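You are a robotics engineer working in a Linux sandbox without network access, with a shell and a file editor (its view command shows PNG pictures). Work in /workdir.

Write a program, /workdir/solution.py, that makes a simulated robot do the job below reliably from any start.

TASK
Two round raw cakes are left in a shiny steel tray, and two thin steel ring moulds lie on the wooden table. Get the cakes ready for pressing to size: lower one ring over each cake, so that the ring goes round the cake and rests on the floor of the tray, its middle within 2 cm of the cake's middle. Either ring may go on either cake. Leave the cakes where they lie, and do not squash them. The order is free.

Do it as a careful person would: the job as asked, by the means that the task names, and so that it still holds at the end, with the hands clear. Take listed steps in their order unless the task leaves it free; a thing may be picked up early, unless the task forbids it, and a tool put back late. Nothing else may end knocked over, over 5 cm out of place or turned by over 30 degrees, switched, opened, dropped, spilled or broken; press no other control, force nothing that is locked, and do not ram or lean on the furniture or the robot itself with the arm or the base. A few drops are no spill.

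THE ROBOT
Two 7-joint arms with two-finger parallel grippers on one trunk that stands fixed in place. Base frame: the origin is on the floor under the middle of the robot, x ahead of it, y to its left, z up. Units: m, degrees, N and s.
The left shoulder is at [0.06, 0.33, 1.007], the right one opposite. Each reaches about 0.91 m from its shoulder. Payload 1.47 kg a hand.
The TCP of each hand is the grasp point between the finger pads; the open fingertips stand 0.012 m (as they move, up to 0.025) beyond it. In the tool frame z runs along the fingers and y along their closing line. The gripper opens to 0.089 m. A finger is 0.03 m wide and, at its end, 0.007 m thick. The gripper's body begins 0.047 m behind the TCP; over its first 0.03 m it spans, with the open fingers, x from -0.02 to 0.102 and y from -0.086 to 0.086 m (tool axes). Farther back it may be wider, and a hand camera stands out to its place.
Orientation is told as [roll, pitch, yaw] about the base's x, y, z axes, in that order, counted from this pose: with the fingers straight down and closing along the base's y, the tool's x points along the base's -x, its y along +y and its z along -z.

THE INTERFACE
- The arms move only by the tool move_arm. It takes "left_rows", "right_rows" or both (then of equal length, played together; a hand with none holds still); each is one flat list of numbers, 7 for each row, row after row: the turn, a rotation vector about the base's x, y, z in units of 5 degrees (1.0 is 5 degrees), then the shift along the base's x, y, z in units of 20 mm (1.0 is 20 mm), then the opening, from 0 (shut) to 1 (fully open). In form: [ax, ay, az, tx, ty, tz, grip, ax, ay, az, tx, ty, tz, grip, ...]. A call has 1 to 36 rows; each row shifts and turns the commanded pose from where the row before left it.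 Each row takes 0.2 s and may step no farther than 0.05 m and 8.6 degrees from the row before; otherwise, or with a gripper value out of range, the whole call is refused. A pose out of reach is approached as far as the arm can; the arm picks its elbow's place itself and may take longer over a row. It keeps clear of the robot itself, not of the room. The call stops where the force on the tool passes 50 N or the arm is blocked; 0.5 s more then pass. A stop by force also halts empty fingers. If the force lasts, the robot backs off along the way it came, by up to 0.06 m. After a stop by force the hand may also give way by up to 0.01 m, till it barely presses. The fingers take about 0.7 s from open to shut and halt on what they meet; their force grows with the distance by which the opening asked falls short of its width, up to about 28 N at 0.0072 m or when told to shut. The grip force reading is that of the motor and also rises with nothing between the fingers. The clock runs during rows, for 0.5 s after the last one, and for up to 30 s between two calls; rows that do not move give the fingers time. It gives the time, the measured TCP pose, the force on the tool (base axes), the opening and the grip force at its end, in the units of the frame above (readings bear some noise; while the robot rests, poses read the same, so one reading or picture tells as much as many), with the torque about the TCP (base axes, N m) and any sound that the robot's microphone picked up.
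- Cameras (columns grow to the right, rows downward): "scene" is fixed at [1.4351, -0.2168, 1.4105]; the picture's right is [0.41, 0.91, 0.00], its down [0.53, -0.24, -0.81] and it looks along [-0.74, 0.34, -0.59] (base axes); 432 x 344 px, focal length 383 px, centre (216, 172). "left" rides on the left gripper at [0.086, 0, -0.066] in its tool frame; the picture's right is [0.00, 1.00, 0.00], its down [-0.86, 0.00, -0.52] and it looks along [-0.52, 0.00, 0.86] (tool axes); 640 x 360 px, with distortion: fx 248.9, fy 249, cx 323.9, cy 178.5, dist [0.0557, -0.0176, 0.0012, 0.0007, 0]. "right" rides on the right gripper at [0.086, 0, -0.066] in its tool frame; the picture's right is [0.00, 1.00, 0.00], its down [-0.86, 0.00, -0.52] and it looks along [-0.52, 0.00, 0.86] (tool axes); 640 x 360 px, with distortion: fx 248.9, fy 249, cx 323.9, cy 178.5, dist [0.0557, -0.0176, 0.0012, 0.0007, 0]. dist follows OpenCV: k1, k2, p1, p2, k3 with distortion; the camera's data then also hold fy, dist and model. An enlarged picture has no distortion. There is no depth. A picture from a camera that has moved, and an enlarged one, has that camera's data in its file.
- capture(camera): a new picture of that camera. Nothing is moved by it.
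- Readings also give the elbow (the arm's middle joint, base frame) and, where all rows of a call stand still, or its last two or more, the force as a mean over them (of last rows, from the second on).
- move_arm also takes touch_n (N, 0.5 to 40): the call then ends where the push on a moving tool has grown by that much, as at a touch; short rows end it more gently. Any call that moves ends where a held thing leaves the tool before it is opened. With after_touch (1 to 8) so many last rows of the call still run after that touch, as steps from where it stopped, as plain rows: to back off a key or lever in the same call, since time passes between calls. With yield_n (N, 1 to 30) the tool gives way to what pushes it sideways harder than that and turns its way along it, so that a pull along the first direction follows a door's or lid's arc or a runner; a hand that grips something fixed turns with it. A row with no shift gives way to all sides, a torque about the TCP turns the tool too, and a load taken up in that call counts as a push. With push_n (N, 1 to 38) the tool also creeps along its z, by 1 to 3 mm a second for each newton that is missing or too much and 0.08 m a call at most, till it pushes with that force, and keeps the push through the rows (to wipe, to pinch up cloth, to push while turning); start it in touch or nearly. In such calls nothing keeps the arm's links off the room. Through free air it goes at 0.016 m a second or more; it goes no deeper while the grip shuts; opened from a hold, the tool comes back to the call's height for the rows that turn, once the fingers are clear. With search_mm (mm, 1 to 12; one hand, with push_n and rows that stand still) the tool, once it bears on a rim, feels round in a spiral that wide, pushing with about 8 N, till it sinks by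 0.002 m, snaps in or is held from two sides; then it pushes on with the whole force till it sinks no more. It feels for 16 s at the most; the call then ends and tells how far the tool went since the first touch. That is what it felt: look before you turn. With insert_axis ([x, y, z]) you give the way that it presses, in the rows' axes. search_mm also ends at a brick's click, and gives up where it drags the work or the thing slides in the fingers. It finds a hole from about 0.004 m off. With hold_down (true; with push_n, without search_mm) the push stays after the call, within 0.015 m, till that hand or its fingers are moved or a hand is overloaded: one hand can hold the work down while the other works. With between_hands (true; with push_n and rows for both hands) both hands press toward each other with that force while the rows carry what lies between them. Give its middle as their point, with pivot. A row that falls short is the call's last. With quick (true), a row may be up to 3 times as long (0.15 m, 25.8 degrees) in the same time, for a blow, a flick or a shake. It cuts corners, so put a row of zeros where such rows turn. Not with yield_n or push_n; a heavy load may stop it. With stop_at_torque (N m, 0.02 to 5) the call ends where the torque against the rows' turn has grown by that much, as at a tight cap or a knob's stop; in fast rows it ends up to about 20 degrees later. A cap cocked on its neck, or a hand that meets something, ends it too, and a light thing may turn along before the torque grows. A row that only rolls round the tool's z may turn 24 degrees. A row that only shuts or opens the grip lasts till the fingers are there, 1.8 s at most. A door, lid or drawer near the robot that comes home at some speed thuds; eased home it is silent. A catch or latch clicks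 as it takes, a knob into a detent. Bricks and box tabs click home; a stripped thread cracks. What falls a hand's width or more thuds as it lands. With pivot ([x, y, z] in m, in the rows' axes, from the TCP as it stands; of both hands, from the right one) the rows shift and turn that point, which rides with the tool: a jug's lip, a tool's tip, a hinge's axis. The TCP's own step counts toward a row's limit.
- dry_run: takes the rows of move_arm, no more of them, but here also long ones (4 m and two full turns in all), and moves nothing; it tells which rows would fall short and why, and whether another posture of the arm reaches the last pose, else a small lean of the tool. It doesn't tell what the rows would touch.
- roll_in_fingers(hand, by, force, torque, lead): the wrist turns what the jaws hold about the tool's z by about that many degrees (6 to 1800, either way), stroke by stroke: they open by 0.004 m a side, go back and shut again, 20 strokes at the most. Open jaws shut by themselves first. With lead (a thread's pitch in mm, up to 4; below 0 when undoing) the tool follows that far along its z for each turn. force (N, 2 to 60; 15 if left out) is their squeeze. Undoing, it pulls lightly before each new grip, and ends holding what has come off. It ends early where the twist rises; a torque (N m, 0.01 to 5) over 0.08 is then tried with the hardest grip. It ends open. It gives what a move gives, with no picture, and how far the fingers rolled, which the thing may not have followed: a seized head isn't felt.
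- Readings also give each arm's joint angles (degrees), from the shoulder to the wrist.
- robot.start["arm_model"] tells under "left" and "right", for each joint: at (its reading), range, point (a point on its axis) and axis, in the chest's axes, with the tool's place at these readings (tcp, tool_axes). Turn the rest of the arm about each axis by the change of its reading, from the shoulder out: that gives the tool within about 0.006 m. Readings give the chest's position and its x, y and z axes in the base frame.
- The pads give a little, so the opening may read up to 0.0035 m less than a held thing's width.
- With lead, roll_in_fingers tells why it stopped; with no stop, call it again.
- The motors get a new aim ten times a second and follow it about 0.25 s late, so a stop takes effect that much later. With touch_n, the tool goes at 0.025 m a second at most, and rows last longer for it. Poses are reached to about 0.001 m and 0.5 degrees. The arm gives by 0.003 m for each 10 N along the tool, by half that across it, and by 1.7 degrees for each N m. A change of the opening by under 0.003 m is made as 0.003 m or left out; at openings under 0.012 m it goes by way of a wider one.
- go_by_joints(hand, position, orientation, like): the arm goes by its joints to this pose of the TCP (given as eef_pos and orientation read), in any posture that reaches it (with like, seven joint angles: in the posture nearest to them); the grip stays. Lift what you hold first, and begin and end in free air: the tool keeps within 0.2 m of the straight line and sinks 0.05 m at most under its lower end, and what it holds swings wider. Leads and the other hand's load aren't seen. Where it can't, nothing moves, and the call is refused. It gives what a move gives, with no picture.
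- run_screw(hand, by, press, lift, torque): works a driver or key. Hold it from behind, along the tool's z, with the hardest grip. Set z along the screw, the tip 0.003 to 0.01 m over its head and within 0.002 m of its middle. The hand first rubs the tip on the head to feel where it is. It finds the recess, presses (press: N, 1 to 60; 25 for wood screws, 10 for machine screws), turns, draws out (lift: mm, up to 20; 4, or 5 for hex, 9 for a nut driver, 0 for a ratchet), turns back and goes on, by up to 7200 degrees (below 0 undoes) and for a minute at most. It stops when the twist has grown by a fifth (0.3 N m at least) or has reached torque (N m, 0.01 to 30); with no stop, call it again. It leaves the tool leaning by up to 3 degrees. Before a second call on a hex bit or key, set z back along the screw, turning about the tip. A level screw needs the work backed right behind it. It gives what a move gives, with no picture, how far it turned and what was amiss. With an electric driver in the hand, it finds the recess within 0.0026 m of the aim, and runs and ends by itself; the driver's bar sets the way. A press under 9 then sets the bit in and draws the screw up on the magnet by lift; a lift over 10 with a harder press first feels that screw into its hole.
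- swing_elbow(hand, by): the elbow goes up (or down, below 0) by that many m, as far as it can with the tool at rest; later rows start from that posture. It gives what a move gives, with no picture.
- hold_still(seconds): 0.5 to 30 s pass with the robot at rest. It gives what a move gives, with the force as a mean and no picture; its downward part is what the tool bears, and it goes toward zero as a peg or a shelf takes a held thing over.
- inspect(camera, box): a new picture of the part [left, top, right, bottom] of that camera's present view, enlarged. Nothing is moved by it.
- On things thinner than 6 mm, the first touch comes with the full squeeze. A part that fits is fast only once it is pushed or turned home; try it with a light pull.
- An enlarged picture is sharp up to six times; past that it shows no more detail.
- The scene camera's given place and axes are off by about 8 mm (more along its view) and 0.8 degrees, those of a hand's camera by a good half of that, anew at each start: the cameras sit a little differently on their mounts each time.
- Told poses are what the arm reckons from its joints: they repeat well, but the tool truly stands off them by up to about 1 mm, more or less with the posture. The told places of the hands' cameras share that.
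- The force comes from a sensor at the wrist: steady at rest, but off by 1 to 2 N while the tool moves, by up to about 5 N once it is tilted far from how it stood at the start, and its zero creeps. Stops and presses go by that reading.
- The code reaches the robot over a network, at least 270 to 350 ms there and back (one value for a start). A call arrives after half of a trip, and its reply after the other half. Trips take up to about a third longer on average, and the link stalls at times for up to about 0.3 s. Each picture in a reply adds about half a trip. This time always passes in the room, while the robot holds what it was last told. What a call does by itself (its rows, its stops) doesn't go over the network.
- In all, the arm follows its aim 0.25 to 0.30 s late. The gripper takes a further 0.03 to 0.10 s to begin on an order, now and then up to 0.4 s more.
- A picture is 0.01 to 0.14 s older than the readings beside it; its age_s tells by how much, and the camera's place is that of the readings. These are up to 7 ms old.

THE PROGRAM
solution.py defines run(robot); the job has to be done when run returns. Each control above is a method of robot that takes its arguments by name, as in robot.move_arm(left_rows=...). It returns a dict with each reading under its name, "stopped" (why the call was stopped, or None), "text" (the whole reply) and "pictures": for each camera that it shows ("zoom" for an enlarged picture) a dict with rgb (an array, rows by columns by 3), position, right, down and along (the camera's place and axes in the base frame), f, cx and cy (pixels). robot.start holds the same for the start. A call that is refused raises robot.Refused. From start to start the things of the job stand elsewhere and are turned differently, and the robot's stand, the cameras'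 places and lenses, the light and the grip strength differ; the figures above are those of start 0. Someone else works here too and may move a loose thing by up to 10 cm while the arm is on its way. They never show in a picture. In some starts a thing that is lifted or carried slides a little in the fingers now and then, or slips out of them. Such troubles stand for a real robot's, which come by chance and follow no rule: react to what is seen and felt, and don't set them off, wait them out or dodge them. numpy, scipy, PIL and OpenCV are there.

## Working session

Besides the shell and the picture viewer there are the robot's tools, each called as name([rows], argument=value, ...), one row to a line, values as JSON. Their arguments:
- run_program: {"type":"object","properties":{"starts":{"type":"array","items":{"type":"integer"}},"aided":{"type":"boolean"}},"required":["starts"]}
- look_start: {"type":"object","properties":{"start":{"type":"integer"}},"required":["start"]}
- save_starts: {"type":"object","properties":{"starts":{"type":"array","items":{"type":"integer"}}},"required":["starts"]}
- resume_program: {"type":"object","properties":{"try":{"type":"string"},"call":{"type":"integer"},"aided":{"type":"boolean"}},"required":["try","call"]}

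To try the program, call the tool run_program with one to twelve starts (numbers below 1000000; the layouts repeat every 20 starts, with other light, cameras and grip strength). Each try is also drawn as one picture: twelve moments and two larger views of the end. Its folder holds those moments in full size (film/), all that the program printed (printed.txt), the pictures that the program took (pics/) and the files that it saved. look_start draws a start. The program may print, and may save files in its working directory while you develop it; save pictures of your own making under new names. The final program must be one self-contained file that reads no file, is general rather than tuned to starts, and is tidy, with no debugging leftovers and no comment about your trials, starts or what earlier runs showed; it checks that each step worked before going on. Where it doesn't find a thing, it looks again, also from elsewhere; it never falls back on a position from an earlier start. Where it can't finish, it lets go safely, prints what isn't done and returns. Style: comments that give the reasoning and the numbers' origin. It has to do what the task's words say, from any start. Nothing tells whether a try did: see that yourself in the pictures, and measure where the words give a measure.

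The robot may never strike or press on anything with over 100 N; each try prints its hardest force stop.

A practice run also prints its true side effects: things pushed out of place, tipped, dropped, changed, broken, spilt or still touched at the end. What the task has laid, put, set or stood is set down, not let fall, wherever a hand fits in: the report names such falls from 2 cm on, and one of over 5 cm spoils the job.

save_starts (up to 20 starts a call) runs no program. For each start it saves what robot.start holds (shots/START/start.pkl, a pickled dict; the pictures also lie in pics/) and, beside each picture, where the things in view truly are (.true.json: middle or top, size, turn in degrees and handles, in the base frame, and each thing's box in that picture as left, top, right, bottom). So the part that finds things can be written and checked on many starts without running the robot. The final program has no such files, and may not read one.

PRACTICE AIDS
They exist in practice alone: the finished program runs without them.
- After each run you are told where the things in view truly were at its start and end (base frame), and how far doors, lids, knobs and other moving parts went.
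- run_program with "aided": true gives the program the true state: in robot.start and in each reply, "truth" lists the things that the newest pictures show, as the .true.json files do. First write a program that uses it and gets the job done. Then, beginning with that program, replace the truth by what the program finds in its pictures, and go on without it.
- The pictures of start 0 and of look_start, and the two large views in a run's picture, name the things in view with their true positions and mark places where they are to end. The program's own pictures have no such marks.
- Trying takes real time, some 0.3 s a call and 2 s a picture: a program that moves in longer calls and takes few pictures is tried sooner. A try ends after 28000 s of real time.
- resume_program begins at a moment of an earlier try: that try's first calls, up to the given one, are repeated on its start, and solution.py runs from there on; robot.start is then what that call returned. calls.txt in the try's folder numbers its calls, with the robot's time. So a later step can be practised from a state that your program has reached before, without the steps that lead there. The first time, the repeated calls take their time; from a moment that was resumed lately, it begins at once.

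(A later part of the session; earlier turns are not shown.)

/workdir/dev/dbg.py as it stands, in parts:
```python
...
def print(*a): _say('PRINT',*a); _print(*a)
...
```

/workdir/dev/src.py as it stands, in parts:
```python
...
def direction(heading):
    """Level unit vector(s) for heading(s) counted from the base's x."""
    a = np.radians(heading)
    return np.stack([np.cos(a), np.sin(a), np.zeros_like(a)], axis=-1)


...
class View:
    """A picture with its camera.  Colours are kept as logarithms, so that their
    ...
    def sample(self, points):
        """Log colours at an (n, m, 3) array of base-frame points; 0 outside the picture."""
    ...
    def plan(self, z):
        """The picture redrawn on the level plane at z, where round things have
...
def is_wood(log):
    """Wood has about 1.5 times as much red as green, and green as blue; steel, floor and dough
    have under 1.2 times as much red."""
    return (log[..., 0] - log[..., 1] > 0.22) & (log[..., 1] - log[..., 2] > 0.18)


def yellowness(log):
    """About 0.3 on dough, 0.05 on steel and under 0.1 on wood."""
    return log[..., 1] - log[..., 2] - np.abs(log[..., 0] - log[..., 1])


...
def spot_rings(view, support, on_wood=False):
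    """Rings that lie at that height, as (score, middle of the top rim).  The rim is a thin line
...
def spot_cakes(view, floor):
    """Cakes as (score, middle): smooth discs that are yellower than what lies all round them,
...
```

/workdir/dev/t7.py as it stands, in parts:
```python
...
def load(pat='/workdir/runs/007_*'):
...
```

run_program(starts=[7312,60433,219874,4455,803116,15297,333338,92759,1400,77001,505062,28283])

```text
start 7312: the program ran to its end; ended at 146 s after 70 calls; force stops 0; side effects: none; picture: runs/025_start7312/film.png
truly, at the start (base frame, m): ring mould middle [0.471, -0.032, 0.767], turned -27.0 degrees; tray bottom top [0.841, 0.147, 0.763], turned -44.0 degrees; ring mould middle [0.572, -0.163, 0.767], turned -145.0 degrees; raw cake middle [0.671, 0.088, 0.777]; raw cake middle [0.771, -0.011, 0.775]; dough lump middle [0.772, -0.265, 0.771]; dough strip middle [0.884, -0.416, 0.769]
truly, at the end (base frame, m): ring mould middle [0.672, 0.09, 0.77], turned 31.0 degrees; tray bottom top [0.841, 0.147, 0.763], turned -44.0 degrees; ring mould middle [0.773, -0.009, 0.77], turned -139.0 degrees; raw cake middle [0.671, 0.088, 0.777]; raw cake middle [0.771, -0.011, 0.775]; steel tray middle [0.841, 0.147, 0.783], turned -44.0 degrees; dough lump middle [0.772, -0.265, 0.771]
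Both rings lie round their cakes, 1 and 2 mm off the middle.

start 60433: the program ran to its end; ended at 160 s after 82 calls; force stops 0; side effects: none; picture: runs/025_start60433/film.png
truly, at the start (base frame, m): ring mould middle [0.46, -0.06, 0.767], turned -170.0 degrees; tray bottom top [0.841, 0.147, 0.763], turned -44.0 degrees; ring mould middle [0.617, -0.146, 0.767], turned -52.0 degrees; raw cake middle [0.671, 0.088, 0.777]; raw cake middle [0.771, -0.011, 0.775]; steel tray middle [0.841, 0.147, 0.783], turned -44.0 degrees
truly, at the end (base frame, m): ring mould middle [0.671, 0.089, 0.77], turned 137.0 degrees; tray bottom top [0.841, 0.147, 0.763], turned -44.0 degrees; ring mould middle [0.772, -0.009, 0.77], turned -31.0 degrees; raw cake middle [0.671, 0.088, 0.777]; raw cake middle [0.771, -0.011, 0.775]; steel tray middle [0.841, 0.147, 0.783], turned -44.0 degrees; dough lump middle [0.772, -0.265, 0.771]
Setback: the ring is no longer where it lay.
Both rings lie round their cakes, 1 and 2 mm off the middle.

start 219874: the program ran to its end; ended at 145 s after 70 calls; force stops 0; side effects: none; picture: runs/025_start219874/film.png
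truly, at the start (base frame, m): ring mould middle [0.467, 0.059, 0.767], turned 72.0 degrees; tray bottom top [0.841, 0.217, 0.763], turned -44.0 degrees; ring mould middle [0.571, -0.103, 0.767], turned 153.0 degrees; raw cake middle [0.671, 0.159, 0.777]; raw cake middle [0.771, 0.059, 0.775]; dough lump middle [0.772, -0.195, 0.771]
truly, at the end (base frame, m): ring mould middle [0.672, 0.16, 0.77], turned 59.0 degrees; tray bottom top [0.841, 0.217, 0.763], turned -44.0 degrees; ring mould middle [0.773, 0.061, 0.77], turned 158.0 degrees; raw cake middle [0.671, 0.159, 0.777]; raw cake middle [0.771, 0.059, 0.775]; steel tray middle [0.841, 0.217, 0.783], turned -44.0 degrees; dough lump middle [0.772, -0.195, 0.771]
Both rings lie round their cakes, 1 and 1 mm off the middle.

start 4455: the program ran to its end; ended at 113 s after 45 calls; force stops 0; side effects: none; picture: runs/025_start4455/film.png
truly, at the start (base frame, m): ring mould middle [0.379, 0.023, 0.767], turned -135.0 degrees; tray bottom top [0.805, 0.182, 0.763], turned -44.0 degrees; ring mould middle [0.521, -0.109, 0.767], turned -97.0 degrees; raw cake middle [0.636, 0.124, 0.777]; raw cake middle [0.736, 0.024, 0.775]; dough lump middle [0.737, -0.23, 0.771]; dough strip middle [0.848, -0.38, 0.769]
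truly, at the end (base frame, m): ring mould middle [0.379, 0.023, 0.767], turned -135.0 degrees; tray bottom top [0.805, 0.182, 0.763], turned -44.0 degrees; ring mould middle [0.521, -0.109, 0.767], turned -97.0 degrees; raw cake middle [0.636, 0.124, 0.777]; raw cake middle [0.736, 0.024, 0.775]; dough lump middle [0.737, -0.23, 0.771]; dough strip middle [0.848, -0.38, 0.769]
Setback: no bare cake is found.
Setback: no bare cake is found.
Setback: no bare cake is found.
Not done: 2 of the 2 cakes are still without a ring.

start 803116: the program ran to its end; ended at 194 s after 101 calls; force stops 0; side effects: none; picture: runs/025_start803116/film.png
truly, at the start (base frame, m): ring mould middle [0.457, -0.048, 0.767], turned -65.0 degrees; tray bottom top [0.841, 0.147, 0.763], turned -44.0 degrees; ring mould middle [0.628, -0.178, 0.767], turned -115.0 degrees; raw cake middle [0.671, 0.088, 0.777]; raw cake middle [0.771, -0.011, 0.775]; dough lump middle [0.772, -0.265, 0.771]
truly, at the end (base frame, m): ring mould middle [0.67, 0.088, 0.77], turned -68.0 degrees; tray bottom top [0.841, 0.147, 0.763], turned -44.0 degrees; ring mould middle [0.772, -0.01, 0.77], turned -132.0 degrees; raw cake middle [0.671, 0.088, 0.777]; raw cake middle [0.771, -0.011, 0.775]; steel tray middle [0.841, 0.147, 0.783], turned -44.0 degrees; dough lump middle [0.772, -0.265, 0.771]
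Setback: the ring is no longer where it lay.
Setback: the ring has shifted in the fingers.
Both rings lie round their cakes, 1 and 1 mm off the middle.

start 15297: the program ran to its end; ended at 139 s after 70 calls; force stops 0; side effects: none; picture: runs/025_start15297/film.png
truly, at the start (base frame, m): ring mould middle [0.403, -0.001, 0.767], turned 78.0 degrees; tray bottom top [0.805, 0.111, 0.763], turned -44.0 degrees; ring mould middle [0.502, -0.16, 0.767], turned -113.0 degrees; raw cake middle [0.636, 0.053, 0.777]; raw cake middle [0.736, -0.047, 0.775]; dough lump middle [0.737, -0.301, 0.771]
truly, at the end (base frame, m): ring mould middle [0.637, 0.054, 0.77], turned 69.0 degrees; tray bottom top [0.805, 0.111, 0.763], turned -44.0 degrees; ring mould middle [0.738, -0.044, 0.77], turned -107.0 degrees; raw cake middle [0.636, 0.053, 0.777]; raw cake middle [0.736, -0.047, 0.775]; steel tray middle [0.805, 0.111, 0.783], turned -44.0 degrees; dough lump middle [0.737, -0.301, 0.771]
Both rings lie round their cakes, 2 and 2 mm off the middle.

start 333338: the program ran to its end; ended at 162 s after 82 calls; force stops 0; side effects: none; picture: runs/025_start333338/film.png
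truly, at the start (base frame, m): ring mould middle [0.503, -0.042, 0.767], turned 88.0 degrees; tray bottom top [0.841, 0.147, 0.763], turned -44.0 degrees; ring mould middle [0.594, -0.127, 0.767], turned 115.0 degrees; raw cake middle [0.671, 0.088, 0.777]; raw cake middle [0.771, -0.011, 0.775]; dough lump middle [0.772, -0.265, 0.771]
truly, at the end (base frame, m): ring mould middle [0.671, 0.088, 0.77], turned 81.0 degrees; tray bottom top [0.841, 0.147, 0.763], turned -44.0 degrees; ring mould middle [0.772, -0.01, 0.77], turned 110.0 degrees; raw cake middle [0.671, 0.088, 0.777]; raw cake middle [0.771, -0.011, 0.775]; steel tray middle [0.841, 0.147, 0.783], turned -44.0 degrees; dough lump middle [0.772, -0.265, 0.771]
Setback: the ring is no longer where it lay.
Both rings lie round their cakes, 1 and 1 mm off the middle.

start 92759: the program ran to its end; ended at 149 s after 70 calls; force stops 0; side effects: none; picture: runs/025_start92759/film.png
truly, at the start (base frame, m): ring mould middle [0.42, -0.018, 0.767], turned 59.0 degrees; tray bottom top [0.805, 0.111, 0.763], turned -44.0 degrees; ring mould middle [0.52, -0.124, 0.767], turned 169.0 degrees; raw cake middle [0.636, 0.053, 0.777]; raw cake middle [0.736, -0.047, 0.775]; steel tray middle [0.805, 0.111, 0.783], turned -44.0 degrees
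truly, at the end (base frame, m): ring mould middle [0.637, 0.053, 0.77], turned 164.0 degrees; tray bottom top [0.805, 0.111, 0.763], turned -44.0 degrees; ring mould middle [0.737, -0.044, 0.77], turned 45.0 degrees; raw cake middle [0.636, 0.053, 0.777]; raw cake middle [0.736, -0.047, 0.775]; steel tray middle [0.805, 0.111, 0.783], turned -44.0 degrees; dough lump middle [0.737, -0.301, 0.771]
Both rings lie round their cakes, 1 and 1 mm off the middle.

start 1400: the program ran to its end; ended at 152 s after 72 calls; force stops 0; side effects: none; picture: runs/025_start1400/film.png
truly, at the start (base frame, m): ring mould middle [0.501, -0.021, 0.767], turned 77.0 degrees; tray bottom top [0.841, 0.217, 0.763], turned -44.0 degrees; ring mould middle [0.594, -0.123, 0.767], turned -51.0 degrees; raw cake middle [0.671, 0.159, 0.777]; raw cake middle [0.771, 0.059, 0.775]; steel tray middle [0.841, 0.217, 0.783], turned -44.0 degrees; dough lump middle [0.772, -0.195, 0.771]
truly, at the end (base frame, m): ring mould middle [0.67, 0.159, 0.77], turned 73.0 degrees; tray bottom top [0.841, 0.217, 0.763], turned -44.0 degrees; ring mould middle [0.772, 0.061, 0.77], turned -43.0 degrees; raw cake middle [0.671, 0.159, 0.777]; raw cake middle [0.771, 0.059, 0.775]; steel tray middle [0.841, 0.217, 0.783], turned -44.0 degrees; dough lump middle [0.772, -0.195, 0.771]
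Both rings lie round their cakes, 0 and 2 mm off the middle.

start 77001: the program ran to its end; ended at 174 s after 87 calls; force stops 0; side effects: none; picture: runs/025_start77001/film.png
truly, at the start (base frame, m): ring mould middle [0.466, -0.033, 0.767], turned 107.0 degrees; tray bottom top [0.876, 0.111, 0.763], turned -44.0 degrees; ring mould middle [0.597, -0.179, 0.767], turned -98.0 degrees; raw cake middle [0.707, 0.053, 0.777]; raw cake middle [0.806, -0.047, 0.775]
truly, at the end (base frame, m): ring mould middle [0.707, 0.053, 0.77], turned 94.0 degrees; tray bottom top [0.876, 0.111, 0.763], turned -44.0 degrees; ring mould middle [0.808, -0.044, 0.77], turned -92.0 degrees; raw cake middle [0.707, 0.053, 0.777]; raw cake middle [0.806, -0.047, 0.775]; steel tray middle [0.876, 0.111, 0.783], turned -44.0 degrees; dough lump middle [0.808, -0.301, 0.771]
Setback: the ring is no longer where it lay.
Setback: the ring has been moved.
Both rings lie round their cakes, 0 and 2 mm off the middle.

start 505062: the program ran to its end; ended at 143 s after 72 calls; force stops 0; side effects: none; picture: runs/025_start505062/film.png
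truly, at the start (base frame, m): ring mould middle [0.525, -0.102, 0.767], turned 162.0 degrees; tray bottom top [0.841, 0.147, 0.763], turned -44.0 degrees; ring mould middle [0.64, -0.157, 0.767], turned -60.0 degrees; raw cake middle [0.671, 0.088, 0.777]; raw cake middle [0.771, -0.011, 0.775]; steel tray middle [0.841, 0.147, 0.783], turned -44.0 degrees
truly, at the end (base frame, m): ring mould middle [0.67, 0.089, 0.77], turned 166.0 degrees; tray bottom top [0.841, 0.147, 0.763], turned -44.0 degrees; ring mould middle [0.772, -0.01, 0.77], turned -76.0 degrees; raw cake middle [0.671, 0.088, 0.777]; raw cake middle [0.771, -0.011, 0.775]; steel tray middle [0.841, 0.147, 0.783], turned -44.0 degrees; dough lump middle [0.772, -0.265, 0.771]
Both rings lie round their cakes, 1 and 1 mm off the middle.

start 28283: the program ran to its end; ended at 151 s after 70 calls; force stops 0; side effects: none; picture: runs/025_start28283/film.png
truly, at the start (base frame, m): ring mould middle [0.401, -0.012, 0.767], turned -145.0 degrees; tray bottom top [0.805, 0.111, 0.763], turned -44.0 degrees; ring mould middle [0.473, -0.116, 0.767], turned -156.0 degrees; raw cake middle [0.636, 0.053, 0.777]; raw cake middle [0.736, -0.047, 0.775]; dough lump middle [0.737, -0.301, 0.771]; dough strip middle [0.848, -0.451, 0.769]; steel tray middle [0.805, 0.111, 0.783], turned -44.0 degrees
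truly, at the end (base frame, m): ring mould middle [0.634, 0.054, 0.77], turned -150.0 degrees; tray bottom top [0.805, 0.111, 0.763], turned -44.0 degrees; ring mould middle [0.737, -0.044, 0.77], turned -162.0 degrees; raw cake middle [0.636, 0.053, 0.777]; raw cake middle [0.736, -0.047, 0.775]; steel tray middle [0.805, 0.111, 0.783], turned -44.0 degrees; dough lump middle [0.737, -0.301, 0.771]
Both rings lie round their cakes, 1 and 2 mm off the middle.
```

```bash
cd /workdir && ls runs/025_start4455/pics | grep png | tr '\n' ' '; cat > dev/sheet.py <<'E'
import sys,glob,cv2,numpy as np
out,cols,sc=sys.argv[1],int(sys.argv[2]),float(sys.argv[3]); ims=[]
for f in sys.argv[4:]:
    im=cv2.resize(cv2.imread(f),(int(640*sc),int(360*sc)),interpolation=cv2.INTER_AREA)
    cv2.putText(im,f.split('start')[-1].replace('/pics',''),(3,14),0,0.5,(255,0,255),1); ims.append(im)
while len(ims)%cols: ims.append(ims[0]*0)
cv2.imwrite(out,np.vstack([np.hstack(ims[i:i+cols]) for i in range(0,len(ims),cols)]))
E
python dev/sheet.py dev/o.png 2 1.0 $(ls runs/025_start4455/pics/*_right.png | sed -n 2,5p)
```

```text
000_left.png 000_right.png 000_scene.png 006_right.png 009_right.png 012_right.png 014_right.png 017_right.png 020_right.png 026_right.png 029_right.png 032_right.png 035_right.png 038_right.png 041_right.png 047_right.png 050_right.png 053_right.png 055_right.png 058_right.png 060_right.png 
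```

View /workdir/dev/o.png

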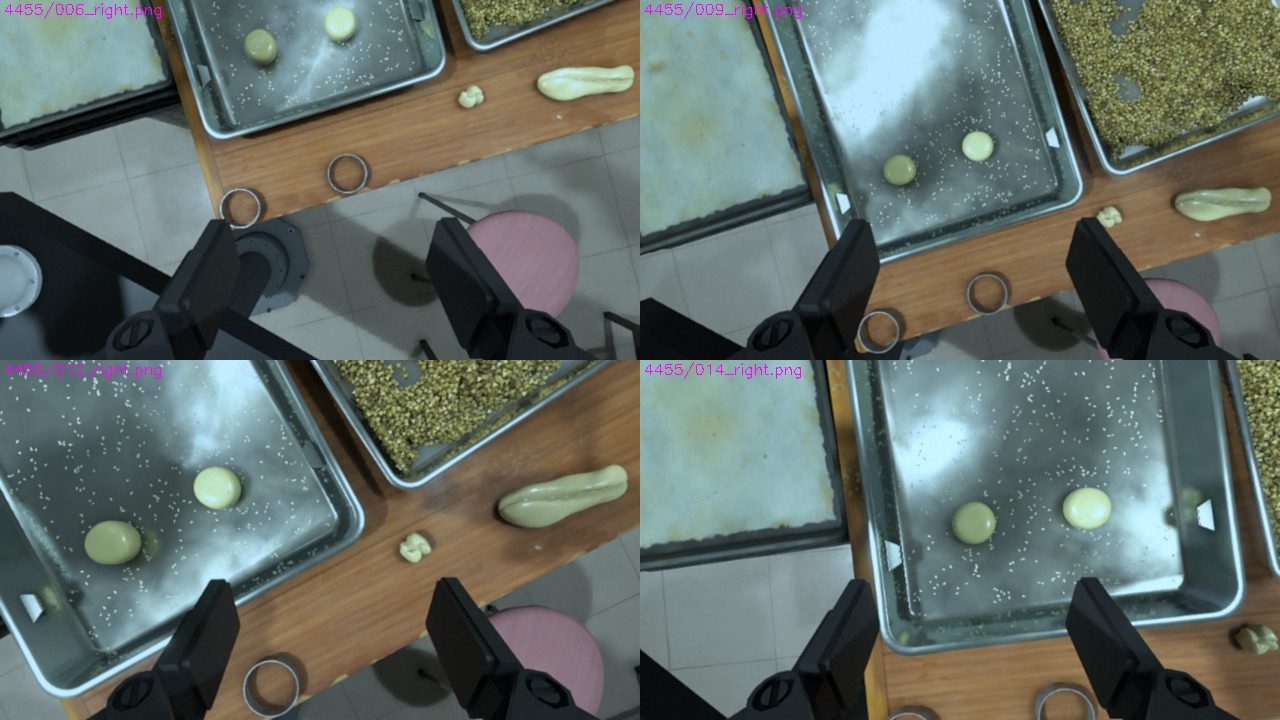

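```bash
cd /workdir && cat > dev/ld.py <<'E'
import sys,glob,json,numpy as np,cv2
sys.path.insert(0,'/workdir/dev')
def pic(f):
    j=json.load(open(f[:-4]+'.json')); j['rgb']=cv2.imread(f)[:,:,::-1].copy(); return j
E
python - <<'E'
import sys; sys.path.insert(0,'dev')
from ld import *; import src as S
for f in sorted(glob.glob('runs/025_start4455/pics/*_right.png'))[1:4]:
    v=S.View(pic(f),np.zeros(3))
    pts,log,cell=v.plan(0.76)
    print(f[-13:],'wood share',S.is_wood(log).mean().round(3),'rings',[(round(float(s),2),p[:2].round(3).tolist()) for s,p in S.spot_rings(v,0.76)],'on wood',len(S.spot_rings(v,0.76,True)),'cakes',[(round(float(s),2),p[:2].round(3).tolist()) for s,p in S.spot_cakes(v,0.763)][:4])
v=S.View(pic('runs/025_start4455/pics/006_right.png'),np.zeros(3))
for n,(x,y) in dict(wood=(400,130),wood2=(270,160),floor=(130,170),steel=(300,60),cake=(261,47),cake2=(340,22),finger=(200,270),stool=(530,250)).items():
    l=v.log[y-3:y+4,x-3:x+4].mean(axis=(0,1)); print(n,np.exp(l).round()-12,'R-G %.2f G-B %.2f'%(l[0]-l[1],l[1]-l[2]),'yel %.2f'%S.yellowness(l))
E
```

```text
006_right.png wood share 0.007 rings [(2.04, [0.526, -0.11]), (1.82, [0.384, 0.019])] on wood 0 cakes [(0.26, [0.638, 0.121]), (0.19, [0.735, 0.024]), (0.12, [0.825, -0.338]), (0.09, [0.882, -0.414])]
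009_right.png wood share 0.009 rings [(1.72, [0.528, -0.111]), (1.56, [0.387, 0.019])] on wood 0 cakes [(0.26, [0.641, 0.122]), (0.18, [0.738, 0.026]), (0.1, [0.804, -0.151]), (0.1, [0.537, 0.203])]
012_right.png wood share 0.016 rings [(1.4, [0.528, -0.113])] on wood 0 cakes [(0.22, [0.64, 0.121]), (0.19, [0.74, 0.019]), (0.11, [0.852, -0.089]), (0.11, [0.8, -0.147])]
wood [153. 127.  94.] R-G 0.17 G-B 0.28 yel 0.11
wood2 [149. 123.  90.] R-G 0.17 G-B 0.28 yel 0.11
floor [142. 161. 164.] R-G -0.12 G-B -0.01 yel -0.13
steel [140. 176. 186.] R-G -0.21 G-B -0.05 yel -0.26
cake [139. 163. 126.] R-G -0.15 G-B 0.24 yel 0.09
cake2 [193. 233. 206.] R-G -0.18 G-B 0.12 yel -0.06
finger [24. 31. 34.] R-G -0.17 G-B -0.08 yel -0.25
stool [144. 122. 135.] R-G 0.15 G-B -0.09 yel -0.24
```

```bash
cd /workdir && cat > dev/cast.py <<'E'
import sys; sys.path.insert(0,'dev')
from ld import *; import src as S
rows=[]
for d in sorted(glob.glob('runs/02[2-5]_*')):
    fs=sorted(glob.glob(d+'/pics/*_right.png'))
    s=int(d.split('start')[1])%20
    T=json.load(open(f'shots/{s}/pics/000_scene.true.json'))['things']
    c=np.array([t for t in T if 'tray' in t['name']][0]['top'][:2]); n=S.direction(46.)[:2]; t=S.direction(-44.)[:2]
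    P=pic(fs[1]); v=S.View(P,np.zeros(3))
    a,b=np.meshgrid(np.linspace(-0.42,-0.35,15),np.linspace(-0.2,0.2,60))
    pts=np.dstack([c+a[...,None]*n+b[...,None]*t,np.full(a.shape,0.76)])
    w=v.sample(pts).reshape(-1,3); w=w[w[:,0]>0]
    ch=lambda l:np.array([np.median(l[...,0]-l[...,1]),np.median(l[...,1]-l[...,2])])
    fing=[]
    for f in fs:
        im=cv2.imread(f)[:,:,::-1].astype(float)
        reg=np.concatenate([im[265:300,185:215].reshape(-1,3),im[265:300,455:485].reshape(-1,3)])
        m=reg.mean(axis=0); fing.append([np.log(m[0]/m[1]),np.log(m[1]/m[2]),m[1]])
    fing=np.array(fing)
    v0=S.View(pic(fs[0]),np.zeros(3))
    rows.append([int(d.split('start')[1]),*ch(w),np.exp(np.median(w[:,1]))-12,*ch(v.log),*ch(v0.log),*fing[1],*fing[:5,:2].std(axis=0)])
R=np.array(rows); np.set_printoptions(precision=2,suppress=True,linewidth=150)
R=R[np.argsort(R[:,1])]
print('start woodRG woodGB woodG | medRG medGB | startRG startGB | fingRG fingGB fingG sd')
for r in list(R[:6])+list(R[-5:]): print(int(r[0]),r[1:])
print('sd raw',R[:,1:3].std(axis=0),'mean',R[:,1:3].mean(axis=0))
for nm,k in (('median',4),('start',6),('finger',8)):
    D=R[:,1:3]-R[:,k:k+2]; print(nm,'mean ref',R[:,k:k+2].mean(axis=0),'resid sd',D.std(axis=0),'min',D.min(axis=0),'max',D.max(axis=0))
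print('GB range',R[:,2].min(),R[:,2].max(),'G range',R[:,3].min(),R[:,3].max())
E
python dev/cast.py
```

```text
start woodRG woodGB woodG | medRG medGB | startRG startGB | fingRG fingGB fingG sd
4455 [  0.18   0.27 117.39  -0.11  -0.    -0.08   0.01  -0.22  -0.08  30.82   0.04   0.03]
219874 [  0.28   0.33 145.68   0.     0.07   0.01   0.07  -0.04   0.01  43.83   0.04   0.02]
77001 [  0.29   0.31 116.94  -0.01   0.04   0.01   0.05  -0.07  -0.04  42.5    0.03   0.01]
107 [  0.3    0.36 139.88   0.02   0.08   0.04   0.1    0.01   0.04  42.31   0.05   0.02]
116 [  0.31   0.34 125.14   0.03   0.06   0.04   0.07   0.15  -0.    58.08   0.1    0.05]
456785 [  0.32   0.36 150.59   0.03   0.08   0.06   0.09   0.     0.04  46.64   0.05   0.02]
110 [  0.4    0.43 110.18   0.1    0.17   0.12   0.18   0.14   0.13  40.09   0.06   0.04]
333338 [  0.4    0.47 107.33   0.1    0.2    0.13   0.21   0.12   0.17  42.92   0.05   0.03]
60433 [  0.41   0.47 133.93   0.14   0.19   0.15   0.2    0.13   0.18  38.92   0.04   0.03]
119 [  0.42   0.43 117.46   0.12   0.15   0.13   0.16   0.14   0.14  28.77   0.05   0.02]
12341 [  0.42   0.45 126.54   0.12   0.17   0.15   0.18   0.13   0.14  42.72   0.05   0.03]
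sd raw [0.04 0.04] mean [0.36 0.39]
median mean ref [0.07 0.11] resid sd [0.01 0.01] min [0.27 0.26] max [0.3  0.29]
start mean ref [0.08 0.12] resid sd [0.01 0.  ] min [0.25 0.26] max [0.29 0.28]
finger mean ref [0.09 0.07] resid sd [0.06 0.01] min [0.12 0.29] max [0.4  0.36]
GB range 0.271148681640625 0.47069549560546875 G range 96.62230682373047 177.2135009765625
```

save_starts(starts=[2000,2001,2002,2003,2004,2005,2006,2007,2008,2009,2010,2011,2012,2013,2014,2015,2016,2017,2018,2019])

```text
shots/2000: start.pkl, pics/000_scene.true.json, pics/000_right.true.json, pics/000_left.true.json
shots/2001: start.pkl, pics/000_scene.true.json, pics/000_right.true.json, pics/000_left.true.json
shots/2002: start.pkl, pics/000_scene.true.json, pics/000_right.true.json, pics/000_left.true.json
shots/2003: start.pkl, pics/000_scene.true.json, pics/000_right.true.json, pics/000_left.true.json
shots/2004: start.pkl, pics/000_scene.true.json, pics/000_right.true.json, pics/000_left.true.json
shots/2005: start.pkl, pics/000_scene.true.json, pics/000_right.true.json, pics/000_left.true.json
shots/2006: start.pkl, pics/000_scene.true.json, pics/000_right.true.json, pics/000_left.true.json
shots/2007: start.pkl, pics/000_scene.true.json, pics/000_right.true.json, pics/000_left.true.json
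shots/2008: start.pkl, pics/000_scene.true.json, pics/000_right.true.json, pics/000_left.true.json
shots/2009: start.pkl, pics/000_scene.true.json, pics/000_right.true.json, pics/000_left.true.json
shots/2010: start.pkl, pics/000_scene.true.json, pics/000_right.true.json, pics/000_left.true.json
shots/2011: start.pkl, pics/000_scene.true.json, pics/000_right.true.json, pics/000_left.true.json
shots/2012: start.pkl, pics/000_scene.true.json, pics/000_right.true.json, pics/000_left.true.json
shots/2013: start.pkl, pics/000_scene.true.json, pics/000_right.true.json, pics/000_left.true.json
shots/2014: start.pkl, pics/000_scene.true.json, pics/000_right.true.json, pics/000_left.true.json
shots/2015: start.pkl, pics/000_scene.true.json, pics/000_right.true.json, pics/000_left.true.json
shots/2016: start.pkl, pics/000_scene.true.json, pics/000_right.true.json, pics/000_left.true.json
shots/2017: start.pkl, pics/000_scene.true.json, pics/000_right.true.json, pics/000_left.true.json
shots/2018: start.pkl, pics/000_scene.true.json, pics/000_right.true.json, pics/000_left.true.json
shots/2019: start.pkl, pics/000_scene.true.json, pics/000_right.true.json, pics/000_left.true.json
```

save_starts(starts=[2020,2021,2022,2023,2024,2025,2026,2027,2028,2029,2030,2031,2032,2033,2034,2035,2036,2037,2038,2039])

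```text
shots/2020: start.pkl, pics/000_scene.true.json, pics/000_right.true.json, pics/000_left.true.json
shots/2021: start.pkl, pics/000_scene.true.json, pics/000_right.true.json, pics/000_left.true.json
shots/2022: start.pkl, pics/000_scene.true.json, pics/000_right.true.json, pics/000_left.true.json
shots/2023: start.pkl, pics/000_scene.true.json, pics/000_right.true.json, pics/000_left.true.json
shots/2024: start.pkl, pics/000_scene.true.json, pics/000_right.true.json, pics/000_left.true.json
shots/2025: start.pkl, pics/000_scene.true.json, pics/000_right.true.json, pics/000_left.true.json
shots/2026: start.pkl, pics/000_scene.true.json, pics/000_right.true.json, pics/000_left.true.json
shots/2027: start.pkl, pics/000_scene.true.json, pics/000_right.true.json, pics/000_left.true.json
shots/2028: start.pkl, pics/000_scene.true.json, pics/000_right.true.json, pics/000_left.true.json
shots/2029: start.pkl, pics/000_scene.true.json, pics/000_right.true.json, pics/000_left.true.json
shots/2030: start.pkl, pics/000_scene.true.json, pics/000_right.true.json, pics/000_left.true.json
shots/2031: start.pkl, pics/000_scene.true.json, pics/000_right.true.json, pics/000_left.true.json
shots/2032: start.pkl, pics/000_scene.true.json, pics/000_right.true.json, pics/000_left.true.json
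shots/2033: start.pkl, pics/000_scene.true.json, pics/000_right.true.json, pics/000_left.true.json
shots/2034: start.pkl, pics/000_scene.true.json, pics/000_right.true.json, pics/000_left.true.json
shots/2035: start.pkl, pics/000_scene.true.json, pics/000_right.true.json, pics/000_left.true.json
shots/2036: start.pkl, pics/000_scene.true.json, pics/000_right.true.json, pics/000_left.true.json
shots/2037: start.pkl, pics/000_scene.true.json, pics/000_right.true.json, pics/000_left.true.json
shots/2038: start.pkl, pics/000_scene.true.json, pics/000_right.true.json, pics/000_left.true.json
shots/2039: start.pkl, pics/000_scene.true.json, pics/000_right.true.json, pics/000_left.true.json
```

save_starts(starts=[2040,2041,2042,2043,2044,2045,2046,2047,2048,2049,2050,2051,2052,2053,2054,2055,2056,2057,2058,2059])

```text
shots/2040: start.pkl, pics/000_scene.true.json, pics/000_right.true.json, pics/000_left.true.json
shots/2041: start.pkl, pics/000_scene.true.json, pics/000_right.true.json, pics/000_left.true.json
shots/2042: start.pkl, pics/000_scene.true.json, pics/000_right.true.json, pics/000_left.true.json
shots/2043: start.pkl, pics/000_scene.true.json, pics/000_right.true.json, pics/000_left.true.json
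shots/2044: start.pkl, pics/000_scene.true.json, pics/000_right.true.json, pics/000_left.true.json
shots/2045: start.pkl, pics/000_scene.true.json, pics/000_right.true.json, pics/000_left.true.json
shots/2046: start.pkl, pics/000_scene.true.json, pics/000_right.true.json, pics/000_left.true.json
shots/2047: start.pkl, pics/000_scene.true.json, pics/000_right.true.json, pics/000_left.true.json
shots/2048: start.pkl, pics/000_scene.true.json, pics/000_right.true.json, pics/000_left.true.json
shots/2049: start.pkl, pics/000_scene.true.json, pics/000_right.true.json, pics/000_left.true.json
shots/2050: start.pkl, pics/000_scene.true.json, pics/000_right.true.json, pics/000_left.true.json
shots/2051: start.pkl, pics/000_scene.true.json, pics/000_right.true.json, pics/000_left.true.json
shots/2052: start.pkl, pics/000_scene.true.json, pics/000_right.true.json, pics/000_left.true.json
shots/2053: start.pkl, pics/000_scene.true.json, pics/000_right.true.json, pics/000_left.true.json
shots/2054: start.pkl, pics/000_scene.true.json, pics/000_right.true.json, pics/000_left.true.json
shots/2055: start.pkl, pics/000_scene.true.json, pics/000_right.true.json, pics/000_left.true.json
shots/2056: start.pkl, pics/000_scene.true.json, pics/000_right.true.json, pics/000_left.true.json
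shots/2057: start.pkl, pics/000_scene.true.json, pics/000_right.true.json, pics/000_left.true.json
shots/2058: start.pkl, pics/000_scene.true.json, pics/000_right.true.json, pics/000_left.true.json
shots/2059: start.pkl, pics/000_scene.true.json, pics/000_right.true.json, pics/000_left.true.json
```

save_starts(starts=[2060,2061,2062,2063,2064,2065,2066,2067,2068,2069,2070,2071,2072,2073,2074,2075,2076,2077,2078,2079])

```text
shots/2060: start.pkl, pics/000_scene.true.json, pics/000_right.true.json, pics/000_left.true.json
shots/2061: start.pkl, pics/000_scene.true.json, pics/000_right.true.json, pics/000_left.true.json
shots/2062: start.pkl, pics/000_scene.true.json, pics/000_right.true.json, pics/000_left.true.json
shots/2063: start.pkl, pics/000_scene.true.json, pics/000_right.true.json, pics/000_left.true.json
shots/2064: start.pkl, pics/000_scene.true.json, pics/000_right.true.json, pics/000_left.true.json
shots/2065: start.pkl, pics/000_scene.true.json, pics/000_right.true.json, pics/000_left.true.json
shots/2066: start.pkl, pics/000_scene.true.json, pics/000_right.true.json, pics/000_left.true.json
shots/2067: start.pkl, pics/000_scene.true.json, pics/000_right.true.json, pics/000_left.true.json
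shots/2068: start.pkl, pics/000_scene.true.json, pics/000_right.true.json, pics/000_left.true.json
shots/2069: start.pkl, pics/000_scene.true.json, pics/000_right.true.json, pics/000_left.true.json
shots/2070: start.pkl, pics/000_scene.true.json, pics/000_right.true.json, pics/000_left.true.json
shots/2071: start.pkl, pics/000_scene.true.json, pics/000_right.true.json, pics/000_left.true.json
shots/2072: start.pkl, pics/000_scene.true.json, pics/000_right.true.json, pics/000_left.true.json
shots/2073: start.pkl, pics/000_scene.true.json, pics/000_right.true.json, pics/000_left.true.json
shots/2074: start.pkl, pics/000_scene.true.json, pics/000_right.true.json, pics/000_left.true.json
shots/2075: start.pkl, pics/000_scene.true.json, pics/000_right.true.json, pics/000_left.true.json
shots/2076: start.pkl, pics/000_scene.true.json, pics/000_right.true.json, pics/000_left.true.json
shots/2077: start.pkl, pics/000_scene.true.json, pics/000_right.true.json, pics/000_left.true.json
shots/2078: start.pkl, pics/000_scene.true.json, pics/000_right.true.json, pics/000_left.true.json
shots/2079: start.pkl, pics/000_scene.true.json, pics/000_right.true.json, pics/000_left.true.json
```

save_starts(starts=[2080,2081,2082,2083,2084,2085,2086,2087,2088,2089,2090,2091,2092,2093,2094,2095,2096,2097,2098,2099])

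```text
shots/2080: start.pkl, pics/000_scene.true.json, pics/000_right.true.json, pics/000_left.true.json
shots/2081: start.pkl, pics/000_scene.true.json, pics/000_right.true.json, pics/000_left.true.json
shots/2082: start.pkl, pics/000_scene.true.json, pics/000_right.true.json, pics/000_left.true.json
shots/2083: start.pkl, pics/000_scene.true.json, pics/000_right.true.json, pics/000_left.true.json
shots/2084: start.pkl, pics/000_scene.true.json, pics/000_right.true.json, pics/000_left.true.json
shots/2085: start.pkl, pics/000_scene.true.json, pics/000_right.true.json, pics/000_left.true.json
shots/2086: start.pkl, pics/000_scene.true.json, pics/000_right.true.json, pics/000_left.true.json
shots/2087: start.pkl, pics/000_scene.true.json, pics/000_right.true.json, pics/000_left.true.json
shots/2088: start.pkl, pics/000_scene.true.json, pics/000_right.true.json, pics/000_left.true.json
shots/2089: start.pkl, pics/000_scene.true.json, pics/000_right.true.json, pics/000_left.true.json
shots/2090: start.pkl, pics/000_scene.true.json, pics/000_right.true.json, pics/000_left.true.json
shots/2091: start.pkl, pics/000_scene.true.json, pics/000_right.true.json, pics/000_left.true.json
shots/2092: start.pkl, pics/000_scene.true.json, pics/000_right.true.json, pics/000_left.true.json
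shots/2093: start.pkl, pics/000_scene.true.json, pics/000_right.true.json, pics/000_left.true.json
shots/2094: start.pkl, pics/000_scene.true.json, pics/000_right.true.json, pics/000_left.true.json
shots/2095: start.pkl, pics/000_scene.true.json, pics/000_right.true.json, pics/000_left.true.json
shots/2096: start.pkl, pics/000_scene.true.json, pics/000_right.true.json, pics/000_left.true.json
shots/2097: start.pkl, pics/000_scene.true.json, pics/000_right.true.json, pics/000_left.true.json
shots/2098: start.pkl, pics/000_scene.true.json, pics/000_right.true.json, pics/000_left.true.json
shots/2099: start.pkl, pics/000_scene.true.json, pics/000_right.true.json, pics/000_left.true.json
```

save_starts(starts=[2100,2101,2102,2103,2104,2105,2106,2107,2108,2109,2110,2111,2112,2113,2114,2115,2116,2117,2118,2119])

```text
shots/2100: start.pkl, pics/000_scene.true.json, pics/000_right.true.json, pics/000_left.true.json
shots/2101: start.pkl, pics/000_scene.true.json, pics/000_right.true.json, pics/000_left.true.json
shots/2102: start.pkl, pics/000_scene.true.json, pics/000_right.true.json, pics/000_left.true.json
shots/2103: start.pkl, pics/000_scene.true.json, pics/000_right.true.json, pics/000_left.true.json
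shots/2104: start.pkl, pics/000_scene.true.json, pics/000_right.true.json, pics/000_left.true.json
shots/2105: start.pkl, pics/000_scene.true.json, pics/000_right.true.json, pics/000_left.true.json
shots/2106: start.pkl, pics/000_scene.true.json, pics/000_right.true.json, pics/000_left.true.json
shots/2107: start.pkl, pics/000_scene.true.json, pics/000_right.true.json, pics/000_left.true.json
shots/2108: start.pkl, pics/000_scene.true.json, pics/000_right.true.json, pics/000_left.true.json
shots/2109: start.pkl, pics/000_scene.true.json, pics/000_right.true.json, pics/000_left.true.json
shots/2110: start.pkl, pics/000_scene.true.json, pics/000_right.true.json, pics/000_left.true.json
shots/2111: start.pkl, pics/000_scene.true.json, pics/000_right.true.json, pics/000_left.true.json
shots/2112: start.pkl, pics/000_scene.true.json, pics/000_right.true.json, pics/000_left.true.json
shots/2113: start.pkl, pics/000_scene.true.json, pics/000_right.true.json, pics/000_left.true.json
shots/2114: start.pkl, pics/000_scene.true.json, pics/000_right.true.json, pics/000_left.true.json
shots/2115: start.pkl, pics/000_scene.true.json, pics/000_right.true.json, pics/000_left.true.json
shots/2116: start.pkl, pics/000_scene.true.json, pics/000_right.true.json, pics/000_left.true.json
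shots/2117: start.pkl, pics/000_scene.true.json, pics/000_right.true.json, pics/000_left.true.json
shots/2118: start.pkl, pics/000_scene.true.json, pics/000_right.true.json, pics/000_left.true.json
shots/2119: start.pkl, pics/000_scene.true.json, pics/000_right.true.json, pics/000_left.true.json
```

```bash
cd /workdir && cat > dev/cams.py <<'E'
import sys; sys.path.insert(0,'dev')
from ld import *
rows=[]
def stats(f):
    im=cv2.imread(f)[:,:,::-1].astype(np.float32); l=np.log(cv2.GaussianBlur(im,(0,0),0.7)+12); g=im[...,1]
    hp=g-cv2.GaussianBlur(g,(0,0),1.5); noise=1.48*np.median(np.abs(hp))
    e=lambda s:np.percentile(np.hypot(*np.gradient(cv2.GaussianBlur(g,(0,0),s))),99.7)
    return [np.median(l[...,0]-l[...,1]),np.median(l[...,1]-l[...,2]),np.median(g),(im.max(axis=2)>250).mean(),noise,e(0.5)/e(2.5)]
ds=sorted(glob.glob('shots/2???'))
R=np.array([[int(d[6:]),*stats(d+'/pics/000_right.png'),*stats(d+'/pics/000_left.png')] for d in ds])
U=np.array([[int(d.split('start')[1]),*stats(d+'/pics/000_right.png')] for d in sorted(glob.glob('runs/02[2-5]_*'))])
np.set_printoptions(precision=2,suppress=True,linewidth=150)
for k,nm in enumerate('RG GB bright clipped noise sharp'.split(),1):
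    o=np.argsort(R[:,k]); print(nm,'low',[(int(R[i,0]),round(float(R[i,k]),2)) for i in o[:3]],'high',[(int(R[i,0]),round(float(R[i,k]),2)) for i in o[-3:]],'| tried',U[:,k].min().round(2),U[:,k].max().round(2),'| left',R[:,k+6].min().round(2),R[:,k+6].mean().round(2),R[:,k+6].max().round(2))
print('corr left/right',np.corrcoef(R[:,1],R[:,7])[0,1].round(2),np.corrcoef(R[:,2],R[:,8])[0,1].round(2))
E
python dev/cams.py
```

```text
RG low [(2023, -0.03), (2002, -0.0), (2100, 0.02)] high [(2054, 0.14), (2089, 0.14), (2113, 0.14)] | tried -0.08 0.15 | left -0.05 0.05 0.12
GB low [(2047, 0.04), (2023, 0.05), (2082, 0.05)] high [(2035, 0.19), (2089, 0.2), (2112, 0.21)] | tried 0.01 0.21 | left 0.03 0.13 0.22
bright low [(2091, 91.0), (2069, 97.0), (2019, 98.0)] high [(2034, 156.0), (2033, 158.0), (2023, 160.0)] | tried 90.0 166.0 | left 84.0 110.45 166.0
clipped low [(2015, 0.0), (2014, 0.0), (2018, 0.0)] high [(2034, 0.11), (2089, 0.14), (2059, 0.16)] | tried 0.0 0.19 | left 0.0 0.01 0.27
noise low [(2110, 1.37), (2032, 1.4), (2017, 1.42)] high [(2067, 3.29), (2057, 3.33), (2024, 3.43)] | tried 1.44 3.42 | left 1.39 2.18 3.45
sharp low [(2061, 2.19), (2046, 2.19), (2106, 2.19)] high [(2104, 3.38), (2074, 3.45), (2076, 3.54)] | tried 2.19 3.49 | left 2.13 2.77 3.55
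corr left/right 0.46 0.74
```

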